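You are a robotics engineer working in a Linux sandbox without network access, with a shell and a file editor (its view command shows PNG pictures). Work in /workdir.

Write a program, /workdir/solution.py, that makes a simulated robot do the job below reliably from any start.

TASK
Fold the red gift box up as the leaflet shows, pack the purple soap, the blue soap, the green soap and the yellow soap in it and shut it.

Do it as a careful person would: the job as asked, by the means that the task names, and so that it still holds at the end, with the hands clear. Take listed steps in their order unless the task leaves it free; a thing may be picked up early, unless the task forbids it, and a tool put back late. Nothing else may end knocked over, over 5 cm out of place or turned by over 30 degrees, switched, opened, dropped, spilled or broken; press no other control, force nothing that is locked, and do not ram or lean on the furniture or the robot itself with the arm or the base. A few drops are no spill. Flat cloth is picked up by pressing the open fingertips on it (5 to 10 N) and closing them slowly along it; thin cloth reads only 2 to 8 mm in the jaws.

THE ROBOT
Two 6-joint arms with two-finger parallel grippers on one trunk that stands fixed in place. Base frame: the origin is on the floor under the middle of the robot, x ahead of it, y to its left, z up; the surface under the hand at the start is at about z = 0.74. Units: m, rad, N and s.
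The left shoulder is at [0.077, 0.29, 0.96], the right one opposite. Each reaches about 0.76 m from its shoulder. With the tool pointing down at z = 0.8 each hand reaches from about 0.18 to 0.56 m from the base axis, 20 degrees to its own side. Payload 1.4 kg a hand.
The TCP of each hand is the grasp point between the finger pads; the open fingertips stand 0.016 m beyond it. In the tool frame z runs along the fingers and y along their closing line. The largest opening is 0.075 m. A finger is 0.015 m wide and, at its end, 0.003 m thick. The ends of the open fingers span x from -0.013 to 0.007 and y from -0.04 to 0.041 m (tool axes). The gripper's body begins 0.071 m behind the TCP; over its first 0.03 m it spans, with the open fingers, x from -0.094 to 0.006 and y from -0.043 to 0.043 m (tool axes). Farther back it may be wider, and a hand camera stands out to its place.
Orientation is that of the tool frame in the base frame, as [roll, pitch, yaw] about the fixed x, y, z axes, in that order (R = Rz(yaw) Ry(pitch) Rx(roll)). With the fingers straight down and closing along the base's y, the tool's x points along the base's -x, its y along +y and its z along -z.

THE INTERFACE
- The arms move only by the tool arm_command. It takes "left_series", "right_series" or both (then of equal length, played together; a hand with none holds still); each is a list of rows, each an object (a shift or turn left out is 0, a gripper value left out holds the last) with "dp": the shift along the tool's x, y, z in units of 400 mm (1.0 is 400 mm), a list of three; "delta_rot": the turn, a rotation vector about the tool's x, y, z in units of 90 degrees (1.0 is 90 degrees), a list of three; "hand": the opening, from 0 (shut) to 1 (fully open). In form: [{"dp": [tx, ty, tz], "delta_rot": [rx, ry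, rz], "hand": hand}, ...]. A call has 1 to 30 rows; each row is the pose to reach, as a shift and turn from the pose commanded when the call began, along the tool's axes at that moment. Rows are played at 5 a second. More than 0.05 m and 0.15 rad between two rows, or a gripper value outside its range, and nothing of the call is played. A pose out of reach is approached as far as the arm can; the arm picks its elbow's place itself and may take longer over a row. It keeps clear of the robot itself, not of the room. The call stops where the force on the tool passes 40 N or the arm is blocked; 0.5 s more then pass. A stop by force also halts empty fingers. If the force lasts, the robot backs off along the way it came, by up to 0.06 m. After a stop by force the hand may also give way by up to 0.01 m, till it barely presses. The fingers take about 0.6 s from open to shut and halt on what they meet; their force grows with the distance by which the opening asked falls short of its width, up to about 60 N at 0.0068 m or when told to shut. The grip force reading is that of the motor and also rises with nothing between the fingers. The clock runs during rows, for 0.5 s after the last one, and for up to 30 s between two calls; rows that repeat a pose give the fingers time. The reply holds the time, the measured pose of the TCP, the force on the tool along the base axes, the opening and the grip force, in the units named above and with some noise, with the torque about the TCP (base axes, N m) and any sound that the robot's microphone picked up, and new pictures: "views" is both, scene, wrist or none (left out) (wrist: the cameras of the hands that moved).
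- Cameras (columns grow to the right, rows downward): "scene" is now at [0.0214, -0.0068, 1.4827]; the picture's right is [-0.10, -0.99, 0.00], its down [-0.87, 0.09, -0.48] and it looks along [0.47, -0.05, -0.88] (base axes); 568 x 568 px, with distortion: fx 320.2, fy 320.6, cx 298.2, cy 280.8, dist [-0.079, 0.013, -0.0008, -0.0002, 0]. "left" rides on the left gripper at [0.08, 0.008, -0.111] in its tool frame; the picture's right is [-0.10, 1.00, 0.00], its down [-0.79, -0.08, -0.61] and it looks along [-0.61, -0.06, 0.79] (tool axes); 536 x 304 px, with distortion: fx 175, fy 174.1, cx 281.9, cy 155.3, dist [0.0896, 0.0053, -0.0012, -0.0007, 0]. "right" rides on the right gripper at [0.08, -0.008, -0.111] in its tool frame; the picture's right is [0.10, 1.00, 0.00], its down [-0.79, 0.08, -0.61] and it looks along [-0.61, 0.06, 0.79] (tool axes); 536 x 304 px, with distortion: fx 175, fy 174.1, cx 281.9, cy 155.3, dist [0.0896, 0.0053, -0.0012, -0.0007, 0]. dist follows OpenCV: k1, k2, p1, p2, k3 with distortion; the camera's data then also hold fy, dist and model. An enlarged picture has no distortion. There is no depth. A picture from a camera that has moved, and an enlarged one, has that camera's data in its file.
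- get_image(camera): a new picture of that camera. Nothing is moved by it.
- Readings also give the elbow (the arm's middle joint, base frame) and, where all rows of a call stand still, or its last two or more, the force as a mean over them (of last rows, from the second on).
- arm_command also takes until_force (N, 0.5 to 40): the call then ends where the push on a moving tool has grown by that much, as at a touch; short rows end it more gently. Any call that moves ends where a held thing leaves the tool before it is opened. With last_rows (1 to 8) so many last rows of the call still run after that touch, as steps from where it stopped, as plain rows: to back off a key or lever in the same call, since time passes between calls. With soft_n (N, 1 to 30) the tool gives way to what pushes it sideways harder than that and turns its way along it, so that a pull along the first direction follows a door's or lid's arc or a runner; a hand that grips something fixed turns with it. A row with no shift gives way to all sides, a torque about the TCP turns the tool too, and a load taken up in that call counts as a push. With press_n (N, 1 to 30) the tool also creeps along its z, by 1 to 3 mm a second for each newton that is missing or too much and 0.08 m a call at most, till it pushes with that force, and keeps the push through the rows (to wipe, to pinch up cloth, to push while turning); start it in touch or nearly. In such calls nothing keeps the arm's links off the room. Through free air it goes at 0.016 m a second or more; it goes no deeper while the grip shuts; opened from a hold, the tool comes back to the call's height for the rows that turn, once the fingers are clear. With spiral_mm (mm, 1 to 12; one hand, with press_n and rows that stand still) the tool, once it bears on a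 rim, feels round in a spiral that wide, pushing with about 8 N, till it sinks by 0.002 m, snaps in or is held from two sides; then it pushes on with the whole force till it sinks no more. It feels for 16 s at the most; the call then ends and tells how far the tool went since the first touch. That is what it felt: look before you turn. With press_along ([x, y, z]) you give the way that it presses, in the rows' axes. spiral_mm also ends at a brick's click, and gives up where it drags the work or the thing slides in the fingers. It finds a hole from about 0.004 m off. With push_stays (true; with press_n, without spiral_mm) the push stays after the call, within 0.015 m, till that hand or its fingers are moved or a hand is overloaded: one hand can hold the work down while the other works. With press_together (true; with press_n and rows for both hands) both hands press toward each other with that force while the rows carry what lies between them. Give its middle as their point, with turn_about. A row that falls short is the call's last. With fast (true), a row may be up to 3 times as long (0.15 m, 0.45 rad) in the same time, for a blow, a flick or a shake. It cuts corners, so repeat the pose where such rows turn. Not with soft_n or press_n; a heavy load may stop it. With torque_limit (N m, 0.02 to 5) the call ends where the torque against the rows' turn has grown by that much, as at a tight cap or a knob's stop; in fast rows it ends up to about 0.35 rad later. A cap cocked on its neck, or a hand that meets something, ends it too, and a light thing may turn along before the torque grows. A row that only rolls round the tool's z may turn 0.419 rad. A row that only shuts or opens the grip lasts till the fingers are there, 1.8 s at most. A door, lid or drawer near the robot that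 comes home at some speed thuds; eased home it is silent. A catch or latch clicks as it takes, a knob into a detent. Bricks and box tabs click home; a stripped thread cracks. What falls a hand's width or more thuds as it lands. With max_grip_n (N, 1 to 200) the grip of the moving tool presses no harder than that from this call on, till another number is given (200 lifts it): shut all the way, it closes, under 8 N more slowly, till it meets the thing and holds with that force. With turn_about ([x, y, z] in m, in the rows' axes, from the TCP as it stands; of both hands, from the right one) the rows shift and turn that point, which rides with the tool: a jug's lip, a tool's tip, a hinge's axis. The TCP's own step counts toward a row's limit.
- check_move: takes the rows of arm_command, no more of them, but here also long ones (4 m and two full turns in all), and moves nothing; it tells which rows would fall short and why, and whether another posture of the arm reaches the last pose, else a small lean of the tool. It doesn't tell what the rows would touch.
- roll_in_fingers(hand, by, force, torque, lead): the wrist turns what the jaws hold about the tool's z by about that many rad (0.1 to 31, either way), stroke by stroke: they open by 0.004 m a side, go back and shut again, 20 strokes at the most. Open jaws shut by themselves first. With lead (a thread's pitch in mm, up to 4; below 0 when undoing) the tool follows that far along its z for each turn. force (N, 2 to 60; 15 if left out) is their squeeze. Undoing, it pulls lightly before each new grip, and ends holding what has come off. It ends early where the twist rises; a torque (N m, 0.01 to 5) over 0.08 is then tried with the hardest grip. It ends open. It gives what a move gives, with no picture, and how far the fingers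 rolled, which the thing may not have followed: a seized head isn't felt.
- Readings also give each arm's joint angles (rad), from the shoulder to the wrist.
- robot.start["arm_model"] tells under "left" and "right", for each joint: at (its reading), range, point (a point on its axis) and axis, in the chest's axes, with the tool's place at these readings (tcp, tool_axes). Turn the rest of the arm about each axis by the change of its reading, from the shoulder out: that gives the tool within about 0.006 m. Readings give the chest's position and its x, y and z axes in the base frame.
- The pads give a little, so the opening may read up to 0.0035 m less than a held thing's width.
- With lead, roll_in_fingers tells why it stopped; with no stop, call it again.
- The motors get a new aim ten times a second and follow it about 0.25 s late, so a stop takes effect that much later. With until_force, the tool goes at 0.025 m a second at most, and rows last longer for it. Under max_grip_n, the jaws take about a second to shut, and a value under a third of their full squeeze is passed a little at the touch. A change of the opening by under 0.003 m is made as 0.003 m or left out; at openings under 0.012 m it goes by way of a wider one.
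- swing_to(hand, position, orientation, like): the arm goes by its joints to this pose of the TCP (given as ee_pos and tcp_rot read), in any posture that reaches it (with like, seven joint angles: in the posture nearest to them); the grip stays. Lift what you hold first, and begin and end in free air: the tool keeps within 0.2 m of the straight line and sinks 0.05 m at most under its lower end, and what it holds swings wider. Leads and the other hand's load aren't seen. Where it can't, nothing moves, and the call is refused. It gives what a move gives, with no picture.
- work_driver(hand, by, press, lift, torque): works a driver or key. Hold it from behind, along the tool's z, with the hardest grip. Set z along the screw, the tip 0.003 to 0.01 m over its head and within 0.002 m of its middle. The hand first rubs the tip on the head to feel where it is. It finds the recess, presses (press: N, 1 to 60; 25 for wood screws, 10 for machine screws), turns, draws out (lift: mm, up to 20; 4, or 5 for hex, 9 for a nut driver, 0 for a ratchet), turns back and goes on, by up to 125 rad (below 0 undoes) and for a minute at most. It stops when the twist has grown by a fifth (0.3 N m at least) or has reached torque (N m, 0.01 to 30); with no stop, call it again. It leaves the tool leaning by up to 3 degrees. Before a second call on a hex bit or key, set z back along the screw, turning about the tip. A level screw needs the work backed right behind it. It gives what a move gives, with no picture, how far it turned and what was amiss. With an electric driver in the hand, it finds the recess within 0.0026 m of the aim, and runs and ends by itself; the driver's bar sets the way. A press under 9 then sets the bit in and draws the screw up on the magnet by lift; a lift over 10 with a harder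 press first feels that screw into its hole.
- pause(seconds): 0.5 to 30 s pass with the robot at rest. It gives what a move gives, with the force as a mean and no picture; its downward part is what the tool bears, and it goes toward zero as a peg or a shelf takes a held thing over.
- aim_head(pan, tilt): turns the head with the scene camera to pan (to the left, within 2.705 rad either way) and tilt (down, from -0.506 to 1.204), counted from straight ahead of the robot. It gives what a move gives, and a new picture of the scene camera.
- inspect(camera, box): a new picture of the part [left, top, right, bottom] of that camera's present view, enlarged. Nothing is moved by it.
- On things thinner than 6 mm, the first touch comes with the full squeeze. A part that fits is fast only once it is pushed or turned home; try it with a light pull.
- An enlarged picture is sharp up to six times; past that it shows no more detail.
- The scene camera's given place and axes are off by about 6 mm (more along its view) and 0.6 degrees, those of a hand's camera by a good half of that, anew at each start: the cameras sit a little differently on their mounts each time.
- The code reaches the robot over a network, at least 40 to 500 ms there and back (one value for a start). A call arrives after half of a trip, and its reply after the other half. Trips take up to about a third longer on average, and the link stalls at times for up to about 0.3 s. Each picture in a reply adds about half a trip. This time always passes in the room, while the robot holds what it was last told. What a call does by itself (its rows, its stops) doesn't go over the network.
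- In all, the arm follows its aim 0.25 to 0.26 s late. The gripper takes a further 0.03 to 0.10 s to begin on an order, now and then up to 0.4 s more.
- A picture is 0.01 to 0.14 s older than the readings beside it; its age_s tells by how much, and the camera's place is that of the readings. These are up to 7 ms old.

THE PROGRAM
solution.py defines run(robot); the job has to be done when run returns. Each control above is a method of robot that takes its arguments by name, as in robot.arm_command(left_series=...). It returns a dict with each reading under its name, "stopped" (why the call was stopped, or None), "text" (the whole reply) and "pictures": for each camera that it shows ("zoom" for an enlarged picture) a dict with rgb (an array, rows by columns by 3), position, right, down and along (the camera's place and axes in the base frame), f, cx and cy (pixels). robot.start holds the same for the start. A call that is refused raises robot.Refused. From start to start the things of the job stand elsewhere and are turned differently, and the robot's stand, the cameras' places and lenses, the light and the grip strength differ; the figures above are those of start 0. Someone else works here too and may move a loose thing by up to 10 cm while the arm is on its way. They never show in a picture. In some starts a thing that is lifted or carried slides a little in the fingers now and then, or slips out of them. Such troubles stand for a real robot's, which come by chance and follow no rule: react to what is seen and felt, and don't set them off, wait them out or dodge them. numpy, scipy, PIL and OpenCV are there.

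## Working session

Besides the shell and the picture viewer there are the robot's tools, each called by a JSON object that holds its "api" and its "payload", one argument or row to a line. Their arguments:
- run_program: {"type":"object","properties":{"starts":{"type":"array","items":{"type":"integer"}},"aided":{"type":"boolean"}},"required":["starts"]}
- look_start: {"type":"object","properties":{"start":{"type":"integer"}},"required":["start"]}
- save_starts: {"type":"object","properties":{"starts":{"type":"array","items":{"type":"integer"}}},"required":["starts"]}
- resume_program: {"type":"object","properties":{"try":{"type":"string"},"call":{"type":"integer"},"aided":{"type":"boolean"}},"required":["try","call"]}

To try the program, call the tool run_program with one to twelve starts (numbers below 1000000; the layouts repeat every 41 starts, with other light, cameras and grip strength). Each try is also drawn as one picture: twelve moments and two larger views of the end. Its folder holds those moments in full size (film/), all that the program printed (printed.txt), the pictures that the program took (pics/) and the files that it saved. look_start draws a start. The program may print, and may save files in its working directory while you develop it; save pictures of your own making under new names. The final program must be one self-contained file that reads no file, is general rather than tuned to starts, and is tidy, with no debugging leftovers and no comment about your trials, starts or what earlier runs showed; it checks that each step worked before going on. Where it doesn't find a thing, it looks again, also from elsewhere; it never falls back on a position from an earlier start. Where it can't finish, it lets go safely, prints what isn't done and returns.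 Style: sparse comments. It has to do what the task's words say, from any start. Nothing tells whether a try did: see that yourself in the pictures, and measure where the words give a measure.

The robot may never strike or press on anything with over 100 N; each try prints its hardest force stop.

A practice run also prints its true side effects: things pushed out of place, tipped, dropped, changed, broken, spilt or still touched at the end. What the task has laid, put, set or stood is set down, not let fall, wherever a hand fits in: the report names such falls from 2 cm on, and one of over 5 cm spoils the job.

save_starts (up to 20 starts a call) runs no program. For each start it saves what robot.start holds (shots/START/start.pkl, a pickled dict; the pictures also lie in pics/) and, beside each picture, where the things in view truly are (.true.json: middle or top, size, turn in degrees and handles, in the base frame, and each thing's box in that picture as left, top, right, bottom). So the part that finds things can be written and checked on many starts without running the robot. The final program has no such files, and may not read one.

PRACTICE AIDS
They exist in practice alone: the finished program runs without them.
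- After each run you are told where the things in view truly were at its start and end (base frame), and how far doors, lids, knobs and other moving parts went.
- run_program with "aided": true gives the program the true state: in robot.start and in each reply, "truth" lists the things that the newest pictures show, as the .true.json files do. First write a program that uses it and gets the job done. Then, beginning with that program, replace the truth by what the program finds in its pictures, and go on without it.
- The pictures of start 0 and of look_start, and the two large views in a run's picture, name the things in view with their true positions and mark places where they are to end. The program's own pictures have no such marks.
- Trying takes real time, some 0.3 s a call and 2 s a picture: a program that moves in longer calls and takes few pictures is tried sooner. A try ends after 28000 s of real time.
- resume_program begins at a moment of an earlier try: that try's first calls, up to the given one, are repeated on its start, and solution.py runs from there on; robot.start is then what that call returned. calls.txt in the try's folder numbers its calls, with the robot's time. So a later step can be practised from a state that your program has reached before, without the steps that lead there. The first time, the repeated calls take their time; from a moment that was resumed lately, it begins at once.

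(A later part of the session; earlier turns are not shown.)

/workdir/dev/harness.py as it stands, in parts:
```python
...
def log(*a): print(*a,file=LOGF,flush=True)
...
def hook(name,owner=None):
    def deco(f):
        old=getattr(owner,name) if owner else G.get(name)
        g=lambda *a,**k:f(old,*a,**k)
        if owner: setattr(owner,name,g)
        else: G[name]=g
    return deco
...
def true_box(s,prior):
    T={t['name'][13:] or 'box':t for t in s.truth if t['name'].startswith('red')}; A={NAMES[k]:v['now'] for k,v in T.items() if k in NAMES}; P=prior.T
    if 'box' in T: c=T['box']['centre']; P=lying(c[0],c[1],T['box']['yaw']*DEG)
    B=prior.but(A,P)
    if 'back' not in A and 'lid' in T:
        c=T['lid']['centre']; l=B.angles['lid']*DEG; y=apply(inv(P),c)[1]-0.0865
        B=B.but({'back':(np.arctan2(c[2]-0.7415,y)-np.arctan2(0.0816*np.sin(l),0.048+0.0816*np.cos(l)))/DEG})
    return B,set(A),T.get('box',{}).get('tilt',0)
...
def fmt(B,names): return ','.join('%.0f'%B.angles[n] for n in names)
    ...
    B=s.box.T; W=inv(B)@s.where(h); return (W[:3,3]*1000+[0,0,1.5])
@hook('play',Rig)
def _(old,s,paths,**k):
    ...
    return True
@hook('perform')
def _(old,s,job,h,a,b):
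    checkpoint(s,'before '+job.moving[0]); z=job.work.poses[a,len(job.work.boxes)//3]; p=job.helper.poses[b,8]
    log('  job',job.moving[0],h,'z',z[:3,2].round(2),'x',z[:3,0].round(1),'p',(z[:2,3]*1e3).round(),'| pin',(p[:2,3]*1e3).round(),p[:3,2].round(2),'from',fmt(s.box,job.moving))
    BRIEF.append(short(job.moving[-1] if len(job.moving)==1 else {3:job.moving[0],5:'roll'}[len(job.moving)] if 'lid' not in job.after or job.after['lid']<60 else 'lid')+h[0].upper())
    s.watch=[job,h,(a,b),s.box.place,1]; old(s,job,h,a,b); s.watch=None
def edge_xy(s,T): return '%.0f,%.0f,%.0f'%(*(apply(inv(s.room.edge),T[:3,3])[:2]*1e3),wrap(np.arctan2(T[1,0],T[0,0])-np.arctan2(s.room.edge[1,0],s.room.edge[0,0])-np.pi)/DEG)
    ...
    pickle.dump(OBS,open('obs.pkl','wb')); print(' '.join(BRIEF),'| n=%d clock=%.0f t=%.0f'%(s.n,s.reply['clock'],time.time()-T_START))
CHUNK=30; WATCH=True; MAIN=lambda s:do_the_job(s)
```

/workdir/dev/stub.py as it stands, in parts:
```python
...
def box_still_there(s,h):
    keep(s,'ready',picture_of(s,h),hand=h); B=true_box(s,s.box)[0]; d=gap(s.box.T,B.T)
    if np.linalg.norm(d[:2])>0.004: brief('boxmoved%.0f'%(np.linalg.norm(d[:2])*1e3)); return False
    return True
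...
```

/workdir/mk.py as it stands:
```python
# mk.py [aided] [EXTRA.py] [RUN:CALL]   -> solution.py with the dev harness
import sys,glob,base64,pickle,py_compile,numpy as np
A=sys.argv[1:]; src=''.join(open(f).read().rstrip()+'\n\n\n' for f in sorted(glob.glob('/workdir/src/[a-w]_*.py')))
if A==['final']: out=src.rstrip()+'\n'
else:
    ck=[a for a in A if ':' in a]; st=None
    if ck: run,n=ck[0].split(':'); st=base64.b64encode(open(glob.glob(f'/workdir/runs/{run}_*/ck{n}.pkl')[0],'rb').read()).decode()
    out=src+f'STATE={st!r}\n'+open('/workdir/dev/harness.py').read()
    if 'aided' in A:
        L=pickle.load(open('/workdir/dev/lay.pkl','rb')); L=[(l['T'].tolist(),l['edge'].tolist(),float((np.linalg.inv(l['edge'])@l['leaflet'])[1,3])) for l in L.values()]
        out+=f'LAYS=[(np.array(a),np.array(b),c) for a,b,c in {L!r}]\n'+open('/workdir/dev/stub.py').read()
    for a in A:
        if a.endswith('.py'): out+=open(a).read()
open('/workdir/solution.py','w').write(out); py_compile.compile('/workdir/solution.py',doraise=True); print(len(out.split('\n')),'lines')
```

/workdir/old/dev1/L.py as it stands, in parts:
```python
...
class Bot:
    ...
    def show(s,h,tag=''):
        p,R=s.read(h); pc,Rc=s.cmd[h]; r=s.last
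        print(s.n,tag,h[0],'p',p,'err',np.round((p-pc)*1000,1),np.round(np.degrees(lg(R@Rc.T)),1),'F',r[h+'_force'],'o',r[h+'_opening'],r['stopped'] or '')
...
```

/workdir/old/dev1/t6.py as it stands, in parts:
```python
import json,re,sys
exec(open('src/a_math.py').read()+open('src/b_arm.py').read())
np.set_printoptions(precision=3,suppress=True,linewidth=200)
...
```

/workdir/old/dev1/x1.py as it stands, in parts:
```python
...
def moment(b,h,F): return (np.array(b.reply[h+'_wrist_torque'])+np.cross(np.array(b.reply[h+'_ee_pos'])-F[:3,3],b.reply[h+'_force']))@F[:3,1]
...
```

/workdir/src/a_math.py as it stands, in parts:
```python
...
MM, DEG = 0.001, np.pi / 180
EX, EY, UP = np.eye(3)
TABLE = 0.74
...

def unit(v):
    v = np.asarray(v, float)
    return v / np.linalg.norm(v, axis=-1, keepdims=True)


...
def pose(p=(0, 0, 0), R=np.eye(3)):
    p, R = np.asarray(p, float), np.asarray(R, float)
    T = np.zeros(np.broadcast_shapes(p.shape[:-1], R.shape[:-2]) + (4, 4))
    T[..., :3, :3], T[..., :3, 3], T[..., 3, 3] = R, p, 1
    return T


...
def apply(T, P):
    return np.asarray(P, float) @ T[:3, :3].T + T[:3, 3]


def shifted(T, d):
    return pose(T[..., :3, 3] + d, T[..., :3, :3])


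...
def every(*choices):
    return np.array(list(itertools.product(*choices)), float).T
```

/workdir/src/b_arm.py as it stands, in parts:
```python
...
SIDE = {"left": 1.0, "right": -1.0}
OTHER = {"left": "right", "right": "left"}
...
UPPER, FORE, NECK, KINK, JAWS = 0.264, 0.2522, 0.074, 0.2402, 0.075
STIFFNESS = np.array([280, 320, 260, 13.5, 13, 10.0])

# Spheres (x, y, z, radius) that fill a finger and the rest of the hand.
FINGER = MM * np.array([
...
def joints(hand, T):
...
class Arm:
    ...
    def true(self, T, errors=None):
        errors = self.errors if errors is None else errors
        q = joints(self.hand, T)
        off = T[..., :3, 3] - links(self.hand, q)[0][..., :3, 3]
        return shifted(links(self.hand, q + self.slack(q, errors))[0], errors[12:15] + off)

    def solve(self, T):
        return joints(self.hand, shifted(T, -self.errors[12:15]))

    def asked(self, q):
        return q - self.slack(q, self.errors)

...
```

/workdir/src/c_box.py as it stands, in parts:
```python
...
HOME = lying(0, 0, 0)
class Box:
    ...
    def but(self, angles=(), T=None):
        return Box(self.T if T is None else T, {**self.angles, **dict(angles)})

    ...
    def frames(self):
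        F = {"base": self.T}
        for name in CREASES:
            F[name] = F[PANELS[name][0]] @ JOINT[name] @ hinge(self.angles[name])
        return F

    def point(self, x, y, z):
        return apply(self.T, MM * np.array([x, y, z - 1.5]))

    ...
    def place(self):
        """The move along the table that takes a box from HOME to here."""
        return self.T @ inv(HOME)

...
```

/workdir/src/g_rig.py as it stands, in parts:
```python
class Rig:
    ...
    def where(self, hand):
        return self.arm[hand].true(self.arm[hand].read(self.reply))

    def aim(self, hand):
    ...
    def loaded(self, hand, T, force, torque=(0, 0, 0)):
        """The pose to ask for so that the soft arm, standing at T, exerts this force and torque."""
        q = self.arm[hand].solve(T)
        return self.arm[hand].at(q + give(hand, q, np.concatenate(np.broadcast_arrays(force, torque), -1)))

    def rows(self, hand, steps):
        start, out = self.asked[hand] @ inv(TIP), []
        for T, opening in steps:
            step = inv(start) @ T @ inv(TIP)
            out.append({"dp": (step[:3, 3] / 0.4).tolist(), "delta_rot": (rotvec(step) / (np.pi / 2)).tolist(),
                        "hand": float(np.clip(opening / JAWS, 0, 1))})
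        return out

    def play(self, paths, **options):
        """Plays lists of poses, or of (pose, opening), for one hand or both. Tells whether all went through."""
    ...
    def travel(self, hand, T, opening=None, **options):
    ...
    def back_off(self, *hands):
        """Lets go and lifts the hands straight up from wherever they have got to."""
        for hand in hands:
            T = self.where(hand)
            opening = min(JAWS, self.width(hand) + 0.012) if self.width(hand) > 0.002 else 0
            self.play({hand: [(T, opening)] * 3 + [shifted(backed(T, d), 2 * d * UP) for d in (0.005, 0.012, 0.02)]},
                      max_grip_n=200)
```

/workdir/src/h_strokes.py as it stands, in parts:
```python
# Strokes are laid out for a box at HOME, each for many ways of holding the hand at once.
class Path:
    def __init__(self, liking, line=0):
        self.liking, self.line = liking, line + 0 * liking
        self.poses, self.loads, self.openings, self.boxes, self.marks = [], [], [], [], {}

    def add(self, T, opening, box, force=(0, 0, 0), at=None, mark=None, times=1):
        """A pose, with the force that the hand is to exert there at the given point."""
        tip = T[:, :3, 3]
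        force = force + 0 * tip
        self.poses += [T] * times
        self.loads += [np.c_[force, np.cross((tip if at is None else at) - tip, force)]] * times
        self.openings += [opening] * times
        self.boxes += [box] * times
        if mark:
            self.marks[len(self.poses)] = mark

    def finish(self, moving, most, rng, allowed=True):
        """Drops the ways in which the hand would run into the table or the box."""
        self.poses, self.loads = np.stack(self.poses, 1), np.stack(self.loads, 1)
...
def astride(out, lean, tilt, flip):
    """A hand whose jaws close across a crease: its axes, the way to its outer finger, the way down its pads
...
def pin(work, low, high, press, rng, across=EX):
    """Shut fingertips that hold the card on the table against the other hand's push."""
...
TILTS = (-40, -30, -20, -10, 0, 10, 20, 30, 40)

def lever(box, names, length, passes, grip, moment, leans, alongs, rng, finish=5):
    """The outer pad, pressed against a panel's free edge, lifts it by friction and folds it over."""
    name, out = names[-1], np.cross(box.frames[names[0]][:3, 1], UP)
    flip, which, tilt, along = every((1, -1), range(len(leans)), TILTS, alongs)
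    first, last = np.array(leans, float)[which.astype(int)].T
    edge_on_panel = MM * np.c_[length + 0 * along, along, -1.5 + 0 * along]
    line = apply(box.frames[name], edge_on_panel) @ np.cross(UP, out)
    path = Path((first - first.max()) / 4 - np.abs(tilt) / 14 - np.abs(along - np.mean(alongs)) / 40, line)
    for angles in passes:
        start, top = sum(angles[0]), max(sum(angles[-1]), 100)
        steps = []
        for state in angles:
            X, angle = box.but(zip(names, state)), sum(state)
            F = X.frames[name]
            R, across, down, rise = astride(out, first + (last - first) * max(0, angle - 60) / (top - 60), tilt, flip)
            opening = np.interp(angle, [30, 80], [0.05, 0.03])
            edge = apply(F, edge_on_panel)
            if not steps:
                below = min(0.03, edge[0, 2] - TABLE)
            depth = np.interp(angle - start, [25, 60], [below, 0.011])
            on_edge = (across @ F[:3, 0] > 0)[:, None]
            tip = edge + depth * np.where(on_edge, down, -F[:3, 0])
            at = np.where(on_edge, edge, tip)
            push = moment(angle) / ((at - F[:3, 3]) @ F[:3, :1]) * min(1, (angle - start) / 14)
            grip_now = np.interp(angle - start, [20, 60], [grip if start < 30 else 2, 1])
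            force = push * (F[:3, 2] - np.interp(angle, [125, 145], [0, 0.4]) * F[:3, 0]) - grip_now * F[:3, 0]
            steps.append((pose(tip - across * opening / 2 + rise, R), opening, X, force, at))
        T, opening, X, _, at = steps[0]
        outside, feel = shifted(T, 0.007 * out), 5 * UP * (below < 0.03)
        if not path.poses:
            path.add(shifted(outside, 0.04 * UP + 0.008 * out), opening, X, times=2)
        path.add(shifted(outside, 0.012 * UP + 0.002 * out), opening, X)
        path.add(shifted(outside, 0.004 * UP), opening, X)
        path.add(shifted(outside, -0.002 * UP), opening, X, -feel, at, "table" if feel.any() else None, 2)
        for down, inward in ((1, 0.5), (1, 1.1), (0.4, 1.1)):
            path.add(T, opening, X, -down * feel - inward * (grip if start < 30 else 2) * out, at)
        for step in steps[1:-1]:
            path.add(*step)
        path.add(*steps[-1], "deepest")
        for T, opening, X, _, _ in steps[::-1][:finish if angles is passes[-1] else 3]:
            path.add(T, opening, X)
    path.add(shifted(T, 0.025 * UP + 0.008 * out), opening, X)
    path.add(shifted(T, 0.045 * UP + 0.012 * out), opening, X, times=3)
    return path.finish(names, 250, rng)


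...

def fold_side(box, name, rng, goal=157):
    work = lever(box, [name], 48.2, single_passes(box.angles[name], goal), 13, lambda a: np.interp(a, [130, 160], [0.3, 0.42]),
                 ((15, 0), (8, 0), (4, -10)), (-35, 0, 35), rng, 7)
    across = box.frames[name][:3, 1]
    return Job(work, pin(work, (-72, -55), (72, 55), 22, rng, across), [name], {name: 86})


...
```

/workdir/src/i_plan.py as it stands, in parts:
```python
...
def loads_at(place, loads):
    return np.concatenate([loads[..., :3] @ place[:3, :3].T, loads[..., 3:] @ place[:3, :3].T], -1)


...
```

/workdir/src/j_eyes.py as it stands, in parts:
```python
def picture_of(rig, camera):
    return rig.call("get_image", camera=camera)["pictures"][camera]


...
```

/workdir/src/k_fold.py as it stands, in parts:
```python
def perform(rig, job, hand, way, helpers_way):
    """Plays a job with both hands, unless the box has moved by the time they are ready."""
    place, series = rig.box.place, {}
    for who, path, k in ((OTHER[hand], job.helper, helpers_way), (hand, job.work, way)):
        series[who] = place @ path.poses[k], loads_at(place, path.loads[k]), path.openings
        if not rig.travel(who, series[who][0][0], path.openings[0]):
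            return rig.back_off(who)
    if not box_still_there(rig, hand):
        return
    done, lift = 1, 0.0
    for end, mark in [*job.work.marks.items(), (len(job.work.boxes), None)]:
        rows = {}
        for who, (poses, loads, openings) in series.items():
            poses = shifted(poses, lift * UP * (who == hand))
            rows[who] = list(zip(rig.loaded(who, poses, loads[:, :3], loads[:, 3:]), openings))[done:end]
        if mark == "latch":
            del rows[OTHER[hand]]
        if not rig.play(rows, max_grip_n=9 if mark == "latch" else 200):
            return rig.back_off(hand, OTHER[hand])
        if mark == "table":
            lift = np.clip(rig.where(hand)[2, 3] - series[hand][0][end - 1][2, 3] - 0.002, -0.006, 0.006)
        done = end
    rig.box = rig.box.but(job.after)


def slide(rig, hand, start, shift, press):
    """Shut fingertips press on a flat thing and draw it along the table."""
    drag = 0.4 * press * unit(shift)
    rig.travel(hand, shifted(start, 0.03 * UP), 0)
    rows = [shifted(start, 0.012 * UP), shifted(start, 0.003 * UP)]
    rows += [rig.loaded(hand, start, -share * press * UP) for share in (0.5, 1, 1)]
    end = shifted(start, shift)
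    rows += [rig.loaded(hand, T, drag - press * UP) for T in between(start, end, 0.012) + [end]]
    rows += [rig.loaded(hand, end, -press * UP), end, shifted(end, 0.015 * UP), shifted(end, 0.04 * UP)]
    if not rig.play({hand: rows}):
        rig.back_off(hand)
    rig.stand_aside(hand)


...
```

View /workdir/runs/069_start26/film.png

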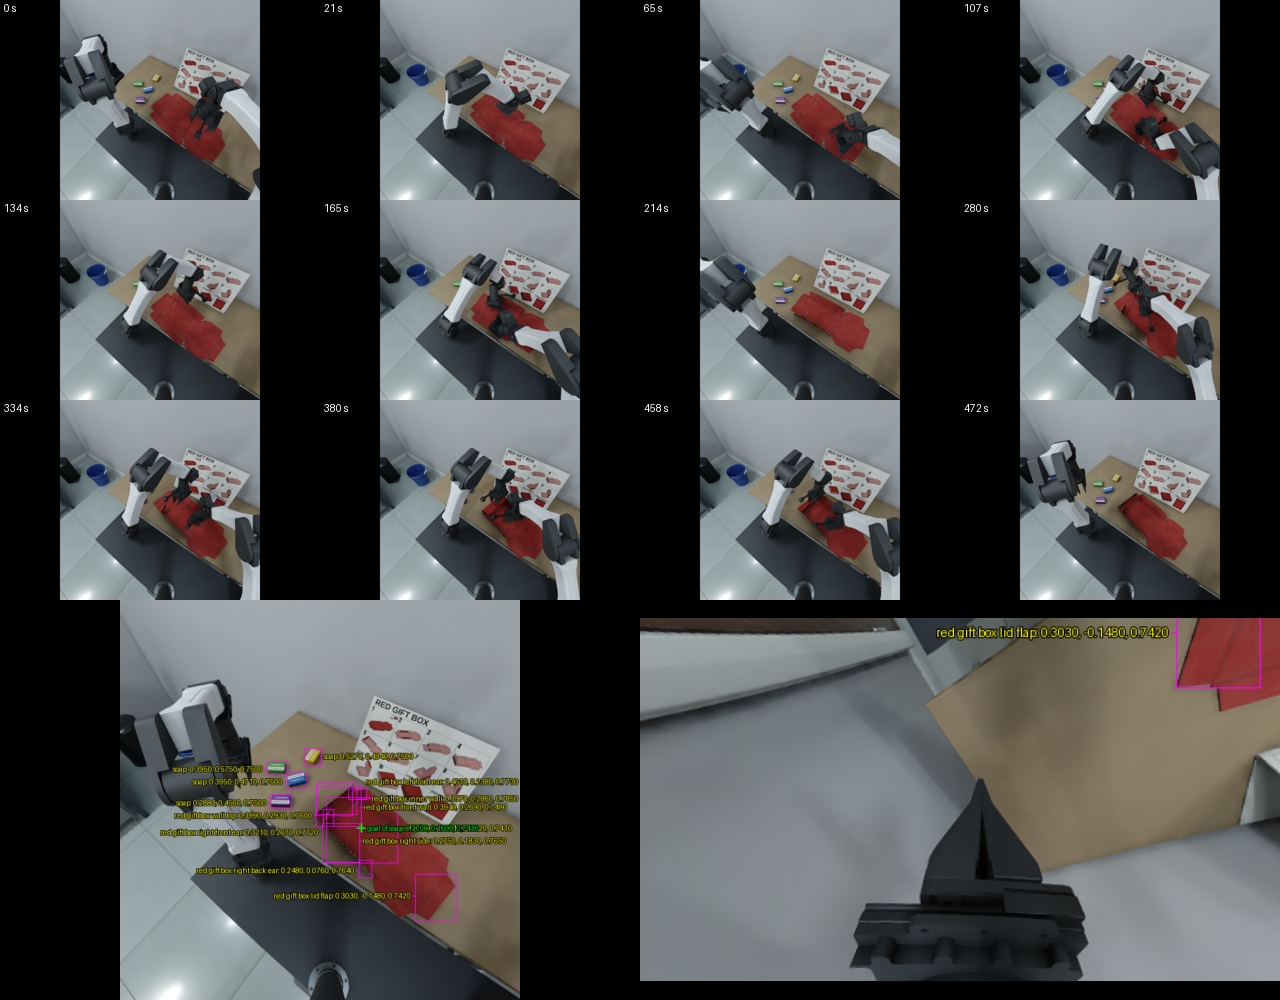

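```bash
cd /workdir
python - <<'E'
import re
p='src/h_strokes.py'; s=open(p).read()
s=s.replace('''        self.poses, self.loads, self.openings, self.boxes, self.marks = [], [], [], [], {}

    def add(self, T, opening, box, force=(0, 0, 0), at=None, mark=None, times=1):
        """A pose, with the force that the hand is to exert there at the given point."""
''','''        self.poses, self.loads, self.openings, self.boxes = [], [], [], []
        self.marks, self.steered, self.beginnings = {}, {}, [1]

    def add(self, T, opening, box, force=(0, 0, 0), at=None, mark=None, times=1, steer=None):
        """A pose, with the force that the hand is to exert there at the given point.
        Along the axes given by steer, the force is then adjusted till the hand is there."""
''').replace('''        if mark:
            self.marks[len(self.poses)] = mark
''','''        if mark:
            self.marks[len(self.poses)] = mark
        if steer is not None:
            self.steered[len(self.poses)] = steer
''').replace('''# Strokes are laid out for a box at HOME, each for many ways of holding the hand at once.
''','''# Strokes are laid out for a box at HOME, each for many ways of holding the hand at once.
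LEVEL, EVERY_WAY = EX + EY, EX + EY + UP


''')
a=s.index('def lever('); b=s.index('def fold_side(')
s=s[:a]+'''def lever(box, names, length, passes, grip, moment, leans, alongs, rng, finish=5):
    """The outer pad, pressed against a panel's free edge, lifts it by friction and folds it over."""
    name, out = names[-1], np.cross(box.frames[names[0]][:3, 1], UP)
    flip, which, tilt, along = every((1, -1), range(len(leans)), TILTS, alongs)
    first, last = np.array(leans, float)[which.astype(int)].T
    edge_on_panel = MM * np.c_[length + 0 * along, along, -1.5 + 0 * along]
    line = apply(box.frames[name], edge_on_panel) @ np.cross(UP, out)
    path = Path(-np.abs(first - 10) / 6 - np.abs(tilt) / 14 - np.abs(along - np.mean(alongs)) / 40, line)
    for angles in passes:
        start, top = sum(angles[0]), max(sum(angles[-1]), 100)
        squeeze, steps = grip if start < 30 else 2, []
        for state in angles:
            X, angle = box.but(zip(names, state)), sum(state)
            F = X.frames[name]
            R, across, down, rise = astride(out, first + (last - first) * max(0, angle - 60) / (top - 60), tilt, flip)
            opening = np.interp(angle, [30, 80], [0.05, 0.03])
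            edge = apply(F, edge_on_panel)
            if not steps:
                below = min(0.014, edge[0, 2] - TABLE)
            depth = np.interp(angle - start, [25, 60], [below, 0.012]) if angles is passes[-1] else below
            on_edge = (across @ F[:3, 0] > 0)[:, None]
            tip = edge + depth * np.where(on_edge, down, -F[:3, 0])
            at = np.where(on_edge, edge, tip)
            push = moment(angle) / ((at - F[:3, 3]) @ F[:3, :1]) * min(1, (angle - start) / (14 + 0.5 * start))
            force = push * (F[:3, 2] - np.interp(angle, [125, 145], [0, 0.2]) * F[:3, 0])
            force -= np.interp(angle - start, [20, 60], [squeeze, 1 if angles is passes[-1] else squeeze]) * F[:3, 0]
            steps.append((pose(tip - across * opening / 2 + rise, R), opening, X, force, at))
        T, opening, X, _, at = steps[0]
        outside, feel = shifted(T, 0.007 * out), 6 * UP * (below < 0.014)
        path.add(shifted(outside, 0.04 * UP + 0.008 * out), opening, X, times=1 if path.poses else 3)
        path.beginnings.append(len(path.poses) - 1)
        path.add(shifted(outside, 0.012 * UP + 0.002 * out), opening, X)
        path.add(shifted(outside, 0.005 * UP), opening, X, steer=LEVEL)
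        path.add(shifted(outside, -0.002 * UP), opening, X, -feel, at, "table" if feel.any() else None, 2)
        for down, inward in ((1, 0.5), (1, 1), (1, 1.1), (0.7, 1.1), (0.4, 1.1), (0.1, 1.1)):
            path.add(T, opening, X, -down * feel - inward * squeeze * out, at)
        check = 21 if angles is not passes[-1] else start + 35
        for state, step in zip(angles[1:], steps[1:]):
            if sum(state) < check and start < 30:
                path.add(*step)
            elif angles is passes[-1]:
                path.add(*step, "deepest" if state is angles[-1] else "held" if check else None, steer=EVERY_WAY)
                check = 0
            else:
                path.add(*step, "held" if check else None, steer=UP if check else None)
                check = 0
        for T, opening, X, _, _ in steps[::-1][:finish if angles is passes[-1] else 2]:
            path.add(T, opening, X)
    path.add(shifted(T, 0.025 * UP + 0.008 * out), opening, X)
    path.add(shifted(T, 0.045 * UP + 0.012 * out), opening, X, times=3)
    return path.finish(names, 250, rng)


def rising(start, goal):
    early = [start + a for a in (0, 2, 5, 9, 15, 21, 28, 35) if start + a < goal and (start < 30 or a % 15 == 0)]
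    return [(a,) for a in early + [a for a in (55, 70, 85, 100, 114, 127, 138, 149, 162) if early[-1] + 5 < a < goal - 5] + [goal]]


def single_passes(angle, goal):
    """The pad can't get far with a flat panel, but that then stands open enough for a second pass."""
    return [rising(0, 32), rising(7, goal)] if angle < 5 else [rising(angle, goal)]


'''+s[b:]
s=s.replace('''pin(work, (-72, -55), (72, 55), 22, rng, across), [name], {name: 86})''','''pin(work, (-40, -55), (40, 55), 20, rng, across), [name], {name: 86})''')
open(p,'w').write(s)

p='src/b_arm.py'; s=open(p).read()
s=s.replace('''STIFFNESS = np.array([280, 320, 260, 13.5, 13, 10.0])
''','''STIFFNESS = np.array([280, 320, 260, 13.5, 13, 10.0])
UNSEEN_GIVE = np.array([0.3, 0.3, 0.3, 0.14, 0.12, 0.1])
''')
open(p,'w').write(s)

p='src/g_rig.py'; s=open(p).read()
s=s.replace('''        return self.arm[hand].true(self.arm[hand].read(self.reply))
''','''        """A load bends the joints further than their readings show."""
        arm = self.arm[hand]
        read = arm.read(self.reply)
        bent = joints(hand, self.asked[hand]) - joints(hand, read)
        return arm.at(arm.solve(arm.true(read)) - UNSEEN_GIVE * bent)
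''').replace('''    def rows(self, hand, steps):''','''    def force_for(self, hand, T, shift):
        """The change of force that moves the fingertips so far."""
        return np.linalg.solve((self.loaded(hand, T, 0.1 * np.eye(3)) - self.loaded(hand, T, 0 * UP))[:, :3, 3], 0.1 * shift)

    def rows(self, hand, steps):''')
open(p,'w').write(s)

p='src/k_fold.py'; s=open(p).read()
a=s.index('    done, lift = 1, 0.0'); b=s.index('def slide(')
s=s[:a]+'''    work, helper = job.work, OTHER[hand]
    stops = sorted({*work.marks, *work.steered, len(work.boxes)})
    done, lift, extra, repeats, slips = 1, 0.0, np.zeros(3), 0, 0
    while done < len(work.boxes):
        end = next(stop for stop in stops if stop > done)
        mark, rows = work.marks.get(end), {}
        pushing = series[hand][1].any(1)[:, None]
        for who, (poses, loads, openings) in series.items():
            poses = shifted(poses, lift * UP * (who == hand))
            more = extra * (pushing == pushing[done - 1]).cumprod(0, where=None)[:, :] if False else extra
            rows[who] = list(zip(rig.loaded(who, poses, loads[:, :3] + (more if who == hand else -more * LEVEL * pushing), loads[:, 3:]), openings))[done:end]
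        if mark == "latch":
            del rows[helper]
        if not rig.play(rows, max_grip_n=9 if mark == "latch" else 200):
            return rig.back_off(hand, helper)
        goal = shifted(series[hand][0][end - 1], lift * UP)
        miss = (goal - rig.where(hand))[:3, 3]
        trace(rig, job, hand, series, end, lift, extra, miss)
        done = end
        if mark == "table":
            lift = np.clip(lift - miss[2] - 0.002, -0.008, 0.008)
        if mark == "held" and np.linalg.norm(miss[:2]) > 0.025:
            slips += 1
            if slips == 4:
                return rig.back_off(hand, helper)
            rig.play({hand: [shifted(rig.where(hand), 0.02 * UP)]})
            done, extra = max(row for row in work.beginnings if row < end), 0 * extra
        elif end in work.steered:
            miss *= work.steered[end]
            extra = extra + 0.8 * rig.force_for(hand, goal, miss)
            extra *= min(1, 12 / np.linalg.norm(extra))
            repeats += 1
            if repeats < 4 and np.linalg.norm(miss) > (0.002 if mark == "deepest" else 0.006):
                done -= 1
                continue
        repeats = 0
        if done < len(work.boxes) and (mark == "table" or pushing[done - 1] and not pushing[done]):
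            extra = 0 * extra
    rig.box = rig.box.but(job.after)


def trace(*arguments):
    pass


'''+s[b:]
s=s.replace('''            more = extra * (pushing == pushing[done - 1]).cumprod(0, where=None)[:, :] if False else extra
''','''            more = extra * (pushing | (np.arange(len(poses))[:, None] < done + 1))
''')
open(p,'w').write(s)
E
cat src/l_soap.py | sed -n 1,200p
```

```text
SPOTS = [(x, y) for y in (42, -25) for x in (-37, 37)]
OPEN_FOR_SOAP, SHUT_ON_SOAP, OFF_SOAP = 0.07, 0.03, 0.055


def soap_grips():
    """Poses of a hand in a soap's axes; the jaws close across its width."""
    flip, tilt, along = every((0, 180), range(-49, 50, 7), (-0.013, 0, 0.013))
    R = turn(flip[:, None] * DEG * UP) @ turn(tilt[:, None] * DEG * EY) @ np.diag([-1.0, 1, -1])
    height = -0.005 + 0.007 * np.abs(np.sin(tilt * DEG))
    return pose(np.c_[along, 0 * along, height], R), -np.abs(tilt) / 14 - np.abs(along) * 100


def stances(T, rolls, pitches=(0,)):
    """A soap at T, also tipped a little with one edge still down."""
    roll, pitch = every(rolls, pitches) * DEG
    R = turn(roll[:, None] * EX) @ turn(pitch[:, None] * EY)
    return T @ pose(UP * (np.abs(R[:, 2]) @ SOAP / 2 - SOAP[2] / 2)[:, None], R), -(np.abs(roll) + np.abs(pitch)) * 12


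def soap_points(T):
    return apply(T, every((-0.5, -0.17, 0.17, 0.5), (-0.5, 0, 0.5), (-0.5,)).T * SOAP)


def carry_way(rig, name, hand, first, last, grip):
    """The hand's poses from above the soap to above its goal, as low as is clear; or None."""
    arm = rig.arm[hand]
    ends = arm.solve(np.array([first, last]))
    poses = arm.at(np.linspace(*ends, int(np.abs(ends[1] - ends[0]).max() / 0.1 + np.linalg.norm(gap(first, last)[:3]) / 0.025) + 3))
    under = np.array([soap_points(T) for T in poses @ inv(grip)])
    poses, under = shifted(poses, UP * (TABLE - under[..., 2].min(1))[:, None]), under - UP * (under[..., 2].min(1) - TABLE)[:, None, None]
    blocks = rig.box.blocks() + rig.room.soap_blocks([name]) + rig.room.fixtures
    heights = np.full(len(poses), np.inf)
    for height in (0.085, 0.064, 0.036, 0.015):
        clear = distances(under + height * UP, blocks).min(1) > 0.012 + 0.013 * (under[..., 2].min(1) + height < TABLE + 0.03)
        clear &= rig.merit(hand, shifted(poses, height * UP), SOAP[1], without=[name]) > 1
        heights[clear] = height
    if np.isinf(heights).any():
        return None
    heights = np.max([np.pad(heights, 2, "edge")[i:i + len(heights)] for i in range(5)], 0)
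    return shifted(poses, heights[:, None] * UP)


def plan_carry(rig, name, goals, likings):
    """The best way to take a soap to one of these poses: the hand, its poses on the way and the goal."""
    grips, liking = soap_grips()
    starts, start_liking = stances(rig.room.soaps[name], (0, -11, 11))
    options = []
    for hand in SIDE:
        merit = rig.merit(hand, starts[:, None] @ grips, OPEN_FOR_SOAP, without=[name], touching=True)
        value = np.where(merit > 0, np.minimum(merit, 8) + start_liking[:, None] + liking, -99)
        for g in np.argsort(-value.max(0))[:max(12, 3000 // len(goals))]:
            s = np.argmax(value[:, g])
            if value[s, g] < -90:
                break
            merit = rig.merit(hand, goals @ grips[g], OFF_SOAP, without=[name], touching=True)
            total = np.where(merit > 0, np.minimum(merit, 8) + likings + value[s, g], -99)
            options += [(total[k], hand, g, s, k) for k in np.argsort(-total)[:2] if total[k] > -90]
    for _, hand, g, s, k in sorted(options, reverse=True)[:25]:
        first, last = starts[s] @ grips[g], goals[k] @ grips[g]
        way = carry_way(rig, name, hand, first, last, grips[g])
        if way is not None:
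            return hand, first, way, last, goals[k]
    return None


def level(T, height):
    return pose(np.r_[T[:2, 3], height + SOAP[2] / 2], frame(UP, T[:3, 0]))


def carry(rig, name, hand, first, way, last, goal):
    def holding():
        return SOAP[1] - 0.007 < rig.width(hand) < SOAP[1] + 0.008

    rig.travel(hand, shifted(first, 0.05 * UP), OPEN_FOR_SOAP)
    if soap_still_there(rig, name, hand):
        down = between(shifted(first, 0.05 * UP), first, 0.015) + [first] + [(first, SHUT_ON_SOAP)] * 4
        across = between(first, way[0], 0.015) + list(way[1:])
        lower = between(way[-1], shifted(last, 0.001 * UP), 0.012) + [last]
        if all(rig.play({hand: rows}) and holding() for rows in (down, across, lower)):
            rig.play({hand: [(last, OFF_SOAP)] * 4 + between(last, shifted(last, 0.07 * UP), 0.02)})
            rig.room.soaps[name] = level(goal, TABLE + 2 * HALF_CARD * in_tray(rig.box, goal))
        else:
            if holding():
                rig.move(hand, shifted(rig.where(hand), -0.08 * UP), step=0.008, until_force=12)
            rig.back_off(hand)
    rig.stand_aside(hand)
    see_soaps(rig)


def in_tray(box, T):
    return np.abs(apply(inv(box.T), T[:3, 3])[:2]).max() < 0.085


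def packed(box, T):
    """Whether a soap lies flat in the tray and leaves room for the wings and the flap."""
    P = apply(inv(box.T), soap_points(T)) / MM
    return np.abs(P[:, 0]).max() < 78.5 and P[:, 1].min() > -64 and P[:, 1].max() < 83 and P[:, 2].max() < 8


def table_spots(rig, name, passed):
    """Poses on the table that are clear of the other soaps and of these points."""
    room = rig.room
    middle = apply(inv(room.edge), [0.4, 0, 0])[1]
    depth, along, yaw = every(np.arange(0.045, 0.42, 0.025), middle + np.arange(-0.7, 0.7, 0.025), np.arange(0, 180, 30) * DEG)
    P = apply(room.edge, np.c_[depth, along, 0 * depth + SOAP[2] / 2])
    reach = np.min([np.hypot(P[:, 0] - 0.06, P[:, 1] - y) for y in (-0.3, 0.3)], 0)
    near = (reach < 0.66) & (P[:, 0] > 0.26) & (distances(P, room.fixtures) > 0.08)
    spots = pose(P[near], turn(yaw[near, None] * UP))
    P = np.array([soap_points(T) for T in spots])
    clear = cKDTree(passed[:, :2]).query(P[..., :2], distance_upper_bound=0.1)[0].min(1) > 0.022
    clear &= distances(P, room.soap_blocks([name])).min(1) > 0.028
    return spots[clear], reach[near][clear]


def set_down_elsewhere(rig, name, passed, toward):
    """Takes a soap to a free spot that is easy to reach and near the given point."""
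    spots, reach = table_spots(rig, name, passed)
    liking = -np.maximum(reach - 0.48, 0) * 40 - np.linalg.norm(spots[:, :2, 3] - toward[:2], axis=1) * 15
    best = np.argsort(-liking)[:120]
    goals = np.concatenate([spots[best], spots[best] @ pose(R=turn(np.pi * UP))])
    plan = plan_carry(rig, name, goals, np.tile(liking[best], 2)) if len(best) else None
    if plan:
        carry(rig, name, *plan)
    return bool(plan)


def draw_nearer(rig, name):
    """Draws a soap that no hand can take hold of toward the robot."""
    T, room = rig.room.soaps[name], rig.room
    R = leaning(rig.rng, 4000, 68)
    poses = resting(T[:3, 3] + UP * SOAP[2] / 2 + np.zeros((len(R), 3)), R)
    blocks = rig.box.blocks() + room.soap_blocks([name]) + room.fixtures
    options = []
    for hand in SIDE:
        merit = rig.merit(hand, poses, 0, touching=True)
        ways = np.argsort(-merit)[:60]
        shoulder = unit([0.06 - T[0, 3], 0.3 * SIDE[hand] - T[1, 3], 0])
        for angle, length in every(np.arange(-60, 61, 15) * DEG, (0.03, 0.06, 0.09, 0.12)).T:
            shift = length * turn(angle * UP) @ shoulder
            P = soap_points(T) + UP * 0.003 + np.linspace(0.3, 1, 6)[:, None, None] * shift
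            if distances(P, blocks).min() > 0.012 and room.depth(T[:3, 3] + shift) > 0.05:
                both = np.minimum(merit[ways], rig.merit(hand, shifted(poses[ways], shift), 0, touching=True))
                if both.max() > 0:
                    options.append((min(both.max(), 8) + shift @ shoulder * 100, hand, ways[np.argmax(both)], tuple(shift)))
    if not options:
        return False
    _, hand, k, shift = max(options)
    slide(rig, hand, poses[k], np.array(shift), 7)
    room.soaps[name] = shifted(T, shift)
    see_soaps(rig)
    return True


def clear_the_table(rig, passed, toward):
    """Moves the soaps that lie where the box or the fingers will pass."""
    for _ in range(16):
        tree = cKDTree(passed[:, :2])
        names = [name for name, T in rig.room.soaps.items() if tree.query(soap_points(T)[:, :2])[0].min() < 0.012]
        names.sort(key=lambda name: rig.room.soaps[name][0, 3])
        if not (any(set_down_elsewhere(rig, name, passed, toward) for name in names)
                or any(draw_nearer(rig, name) for name in names)):
            return


def free_spots(rig, name):
    """Poses in the tray that are clear of the other soaps, with how much they are liked."""
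    box, goals, likings = rig.box, [], []
    for (x, y), flip in itertools.product(SPOTS, (0, np.pi)):
        T = pose(box.point(x, y, 3) + UP * SOAP[2] / 2, box.T[:3, :3] @ turn(flip * UP))
        if distances(soap_points(T) + 0.005 * UP, rig.room.soap_blocks([name])).min() > 0.002:
            poses, liking = stances(T, (0, -12, 12), (0, -9, 9, -18, 18))
            goals.append(poses)
            likings.append(liking)
    return (np.concatenate(goals), np.concatenate(likings)) if goals else None


def pack_one(rig, name):
    spots = free_spots(rig, name)
    plan = spots and plan_carry(rig, name, *spots)
    if plan:
        carry(rig, name, *plan)
    return bool(plan)


def pack(rig):
    for _ in range(24):
        see_box(rig)
        names = [name for name, T in rig.room.soaps.items() if not packed(rig.box, T)]
        if not names:
            return
        names.sort(key=lambda name: np.linalg.norm(rig.room.soaps[name][:2, 3] - rig.box.T[:2, 3]))
        rim = rim_of(rig.box)
        around = np.r_[rim[rim[:, 2] < TABLE + 0.06], apply(rig.box.T, every(*[np.arange(-0.1, 0.11, 0.02)] * 2, (0,)).T)]
        if not (any(pack_one(rig, name) for name in names)
                or any(set_down_elsewhere(rig, name, around, rig.box.T[:3, 3]) for name in names)
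                or any(draw_nearer(rig, name) for name in names)):
            break
    raise Failed("the soaps are not all in the box")
```

```bash
cd /workdir && python - <<'E'
p='src/k_fold.py'; s=open(p).read()
a=s.index('def perform('); b=s.index('def slide(')
s='''class Stroke:
    """A job as it is played: the readings tell how far the soft arm lags, and its force is adjusted to that."""

    def __init__(self, rig, job, hand, way, helpers_way):
        self.rig, self.job, self.hand, self.helper = rig, job, hand, OTHER[hand]
        self.poses, self.loads, self.openings = {}, {}, {}
        for who, path, k in ((self.helper, job.helper, helpers_way), (hand, job.work, way)):
            self.poses[who], self.openings[who] = rig.box.place @ path.poses[k], path.openings
            self.loads[who] = loads_at(rig.box.place, path.loads[k])
        self.done, self.extra = 1, np.zeros(3)

    def advance(self, end, hands=SIDE, grip=200):
        """Plays the rows up to this one. Returns what is missing to its place."""
        pushing = self.loads[self.hand].any(1)
        lasting = np.cumprod(~pushing[self.done - 1:end - 1] | pushing[self.done:end])[:, None]
        extra = {self.hand: self.extra * lasting, self.helper: -self.extra * lasting * LEVEL * pushing[self.done:end, None]}
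        rows = {}
        for who in hands:
            poses, loads, openings = (v[who][self.done:end] for v in (self.poses, self.loads, self.openings))
            rows[who] = list(zip(self.rig.loaded(who, poses, loads[:, :3] + extra[who], loads[:, 3:]), openings))
        if not self.rig.play(rows, max_grip_n=grip):
            raise Stopped
        self.done, self.extra = end, self.extra * lasting[-1]
        return (self.poses[self.hand][end - 1] - self.rig.where(self.hand))[:3, 3]

    def steer(self, miss, tolerance):
        end, axes = self.done, self.job.work.steered[self.done]
        for attempt in range(4):
            self.extra += 0.8 * self.rig.force_for(self.hand, self.poses[self.hand][end - 1], miss * axes)
            self.extra *= 12 / max(12, np.linalg.norm(self.extra))
            if np.linalg.norm(miss * axes) < tolerance or attempt == 3:
                return
            self.done -= 1
            miss = self.advance(end)

    def play(self):
        work, slips = self.job.work, 0
        while self.done < len(work.boxes):
            end = min(stop for stop in (*work.marks, *work.steered, len(work.boxes)) if stop > self.done)
            mark = work.marks.get(end)
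            miss = self.advance(end, [self.hand], 9) if mark == "latch" else self.advance(end)
            if mark == "table":
                self.poses[self.hand] = shifted(self.poses[self.hand], -np.clip(miss[2] + 0.002, -0.008, 0.008) * UP)
                self.extra *= 0
            if mark == "held" and np.linalg.norm(miss[:2]) > 0.025:
                slips += 1
                if slips == 4:
                    raise Stopped
                self.rig.play({self.hand: [shifted(self.rig.where(self.hand), 0.02 * UP)]})
                self.done, self.extra = max(row for row in work.beginnings if row < end), np.zeros(3)
            elif end in work.steered:
                self.steer(miss, 0.002 if mark == "deepest" else 0.006)


def perform(rig, job, hand, way, helpers_way):
    """Plays a job with both hands, unless the box has moved by the time they are ready."""
    stroke = Stroke(rig, job, hand, way, helpers_way)
    for who in (OTHER[hand], hand):
        if not rig.travel(who, stroke.poses[who][0], stroke.openings[who][0]):
            return rig.back_off(who)
    if box_still_there(rig, hand):
        try:
            stroke.play()
            rig.box = rig.box.but(job.after)
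        except Stopped:
            rig.back_off(hand, OTHER[hand])


'''+s[b:]
open(p,'w').write(s)
p='src/a_math.py'; s=open(p).read()
s=s.replace('''def unit(v):''','''class Stopped(Exception):
    pass


def unit(v):''')
open(p,'w').write(s)

p='dev/harness.py'; s=open(p).read()
a=s.index("@hook('play',Rig)"); b=s.index("@hook('perform')")
s=s[:a]+'''RAW=[]
@hook('advance',Stroke)
def _(old,k,end,*a):
    s=k.rig; job=k.job; R=s.box.T[:3,:3].T
    for e in [*range(k.done+CHUNK,end,CHUNK),end]:
        miss=old(k,e,*a); j=e-1; mark=job.work.marks.get(e,''); t=''; B=None
        if WATCH==2 and mark!='table' and k.loads[k.hand][j].any() or WATCH and mark in('held','deepest','rolled','latch','ajar') or WATCH==3:
            s.truth=None; picture_of(s,'scene'); tr=s.truth or []; B,seen,tilt=true_box(s,s.box) if tr else (s.box,set(),0)
            if not set(job.moving)<=seen: picture_of(s,k.hand); s.truth=tr+[x for x in s.truth or [] if x['name'] not in {y['name'] for y in tr}]; B,seen,tilt=true_box(s,s.box)
            t='true %s d %s%s'%(','.join('%.0f'%B.angles[n] if n in seen else '?' for n in job.moving+[n for n in ALSO if n not in job.moving]),(R@(B.T-s.box.T)[:3,3]*1000).round()[:2],' tilt %s'%tilt if tilt else '')
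        eh=R@(s.where(k.helper)-k.poses[k.helper][j])[:3,3]*1000; i=lambda v:' '.join('%d'%round(x) for x in v)
        log('    ',s.n,j,mark,'plan',fmt(job.work.boxes[j],job.moving),t,'e[%s] L[%s] x[%s] F[%s] | e[%s] F[%s]'%(i(-R@miss*1000),i(R@k.loads[k.hand][j,:3]),i(R@k.extra),i(R@s.reply[k.hand+'_force']),i(eh),i(R@s.reply[k.helper+'_force'])))
        RAW.append(dict(job=job.moving,j=j,mark=mark,hand=k.hand,plan=job.work.boxes[j].angles,true=B and (B.T,{n:B.angles[n] for n in seen}),box=s.box.T,opening=k.openings[k.hand][j],
            h={h:dict(asked=s.asked[h],read=s.arm[h].read(s.reply),errors=s.arm[h].errors,goal=k.poses[h][j],load=k.loads[h][j],F=s.reply[h+'_force']) for h in SIDE}))
    return miss
'''+s[b:]
s=s.replace("s.watch=[job,h,(a,b),s.box.place,1]; old(s,job,h,a,b); s.watch=None","old(s,job,h,a,b); pickle.dump(RAW,open('raw.pkl','wb'))")
s=s.replace("CHUNK=30; WATCH=True;","CHUNK=99; WATCH=1; ALSO=[];")
s=s.replace("p=job.helper.poses[b,8]","p=job.helper.poses[b,9]")
open(p,'w').write(s)
p='mk.py'; s=open(p).read()
s=s.replace("glob.glob(f'/workdir/runs/{run}_*/ck{n}.pkl')[0]","glob.glob(f'/workdir/runs/{run}*/ck{n}.pkl')[0]")
open(p,'w').write(s)
E
cat dev/dry.py dev/fake.py; cat dev/stub.py | head -3
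```

```text
# kinematic dry run of the whole program: python dev/dry.py STARTS...
exec(open('/workdir/dev/fake.py').read())
import time,traceback
short=lambda n:n.replace('front ear','fe').replace('back ear','be')
class Bot:
    class Refused(Exception): pass
    def __init__(s,n): s.start=start(n); s.r={k:v for k,v in s.start.items() if k!='pictures'}; s.rows=0; s.calls=0
    def arm_command(s,**k):
        r=dict(s.r,stopped=None,text='',heard='click click' if k.get('max_grip_n')==9 else ''); s.calls+=1
        for h in SIDE:
            S=k.get(h+'_series')
            if not S: continue
            assert 1<=len(S)<=30
            T0=pose(r[h+'_ee_pos'],Rotation.from_euler('xyz',r[h+'_tcp_rot']).as_matrix()); last=T0
            for row in S:
                T=T0@pose(np.array(row['dp'])*0.4,turn(np.array(row['delta_rot'])*np.pi/2)); d=gap(last,T); last=T
                assert np.linalg.norm(d[:3])<=0.05 and np.linalg.norm(d[3:])<=0.15,d
                if leeway(joints(h,T@TIP))<-4: OUT.append('REACH!')
            r[h+'_ee_pos']=T[:3,3]; r[h+'_tcp_rot']=Rotation.from_matrix(T[:3,:3]).as_euler('xyz'); w=S[-1]['hand']*JAWS; r[h+'_opening']=0.044 if abs(w-SHUT_ON_SOAP)<1e-6 and CARRY else w
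        s.rows+=len(k.get('left_series') or k['right_series']); s.r=r; return r
CARRY=False; OUT=[]
def survey(rig):
    f=fake(N); rig.room=f.room; rig.box=f.box; rig.stand_aside()
def calibrate(rig): pass
def see_box(rig,names=()): pass
def see_soaps(rig): pass
def box_still_there(rig,hand): return True
def soap_still_there(rig,name,hand): return True
def edge_xy(rig,p): return '%.0f,%.0f'%tuple((apply(inv(rig.room.edge),p)[:2]-[0,apply(inv(rig.room.edge),LAY[N%41]['T'][:3,3])[1]])*1e3)
def wrap_(name,f):
    old=globals()[name]
    def g(*a,**k):
        global CARRY
        OUT.append(f(*a,**k)); CARRY=name=='carry'; return old(*a,**k)
    globals()[name]=g
wrap_('perform',lambda rig,job,h,a,b:short(list(job.after)[0])+h[0].upper())
wrap_('tow_box',lambda rig,g:'tow[%s]'%edge_xy(rig,g[:3,3])); wrap_('drag_blank',lambda rig,g:'drag[%s]'%edge_xy(rig,g[:3,3]))
wrap_('carry',lambda rig,n,h,f,w,l,g:'%s%d%s(%s;%.0f/%.0f/%.0f)'%('PACK' if in_tray(rig.box,g) else 'park',n,h[0].upper(),'' if in_tray(rig.box,g) else edge_xy(rig,g[:3,3]),lean_of(f),lean_of(l),np.arccos(min(1,g[2,2]))/DEG))
wrap_('draw_nearer',lambda rig,n:'draw%d'%n)
JOBS=nominal_jobs(); nominal_jobs=lambda:JOBS
_mk={}
for _n,_f in list(MAKERS.items()): MAKERS[_n]=lambda box,name,rng:JOBS[name]
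if __name__=='__main__':
  for N in map(int,sys.argv[1:]):
    OUT.clear(); t=time.time(); b=Bot(N); rig=Rig(b)
    try: do_the_job(rig); OUT.append('OK')
    except Failed as e: OUT.append('FAILED '+str(e))
    print(N,' '.join(OUT),'| rows %d calls %d %.0fs'%(b.rows,b.calls,time.time()-t),flush=True)
    pickle.dump((rig.room,rig.box.T,rig.box.angles),open(f'/tmp/dry{N}.pkl','wb'))
exec(open('/workdir/dev/lay.py').read().split("if __name__")[0])
class FakeRobot:
    def __init__(s,n): s.start=start(n)
def fixtures(edge,y):
    return [(edge@pose([0.343,y,0],turn([0,34*DEG,0]))@pose([0.1,0,0.165]),np.array([0.1,0.21,0.165])),(edge@pose([0.63,0,0]),np.array([0.1,2,2]))]
def fake(n):
    L=LAY[n%41]; r=Rig(FakeRobot(n)); r.room.edge=L['edge']; r.room.fixtures=fixtures(L['edge'],apply(inv(L['edge']),L['leaflet'][:3,3])[1]); r.box=Box(L['T'])
    r.room.soaps=dict(enumerate(L['soaps'])); return r
def all_jobs(rng):
    B=Box(HOME); J=[]
    for make,names in STAGES:
        for n in names: j=make(B,n,rng); B=B.but(j.after); J.append((n,j))
    return J
def explain(r,j,place,b):
    sc,h,a,c=b
    if h is None: print('none'); return
    S={}
    for tag,hand,path,w in(('W',h,j.work,a),('H',OTHER[h],j.helper,c)):
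        T=place@path.poses[w]; q=r.arm[hand].solve(T); qa=q+give(hand,q,loads_at(place,path.loads[w])); P,Q=spheres(hand,q,path.openings),spheres(hand,qa,path.openings); S[tag]=P,Q
        k=len(T)//3; z=path.poses[w,k,:3,2]
        print('  ',tag,hand[0],'lik %.1f spare %.0f lee %.0f/%.0f fix %.0f self %.0f/%.0f'%(path.liking[w],path.spare[w],leeway(q).min(),leeway(qa).min(),r.room.off_fixtures(P).min()*1e3,off_itself(P).min()*1e3,off_itself(Q).min()*1e3),'z',z.round(2),'x',path.poses[w,k,:3,0].round(1),'p',(path.poses[w,k,:2,3]*1e3).round(),'q',qa[np.argmin(leeway(qa))].round(2))
    print('   score %.1f fit %.0f arms %.0f/%.0f'%(sc,box_fits(r.room,j.corners,place),*[apart(S['W'][i],RADII,S['H'][i],RADII).min()*1e3-8 for i in(0,1)]))
def at(r,d,al,y):
    E=r.room.edge; c=apply(inv(E),r.box.T[:3,3]); p=apply(E,[d,c[1]+al,0]); return Box(lying(p[0],p[1],np.arctan2(E[1,0],E[0,0])+np.pi+y*DEG)).place
def survey(s):
    st=s.robot.start; s.truth=st['truth']; s.box=true_box(s,Box(HOME))[0]; s.white={c:View(p,None).white for c,p in st['pictures'].items()}; s.scene=st['pictures']['scene']
    T,edge,y=min(LAYS,key=lambda l:np.abs(l[0]-s.box.T).sum()); s.room.edge=edge
```

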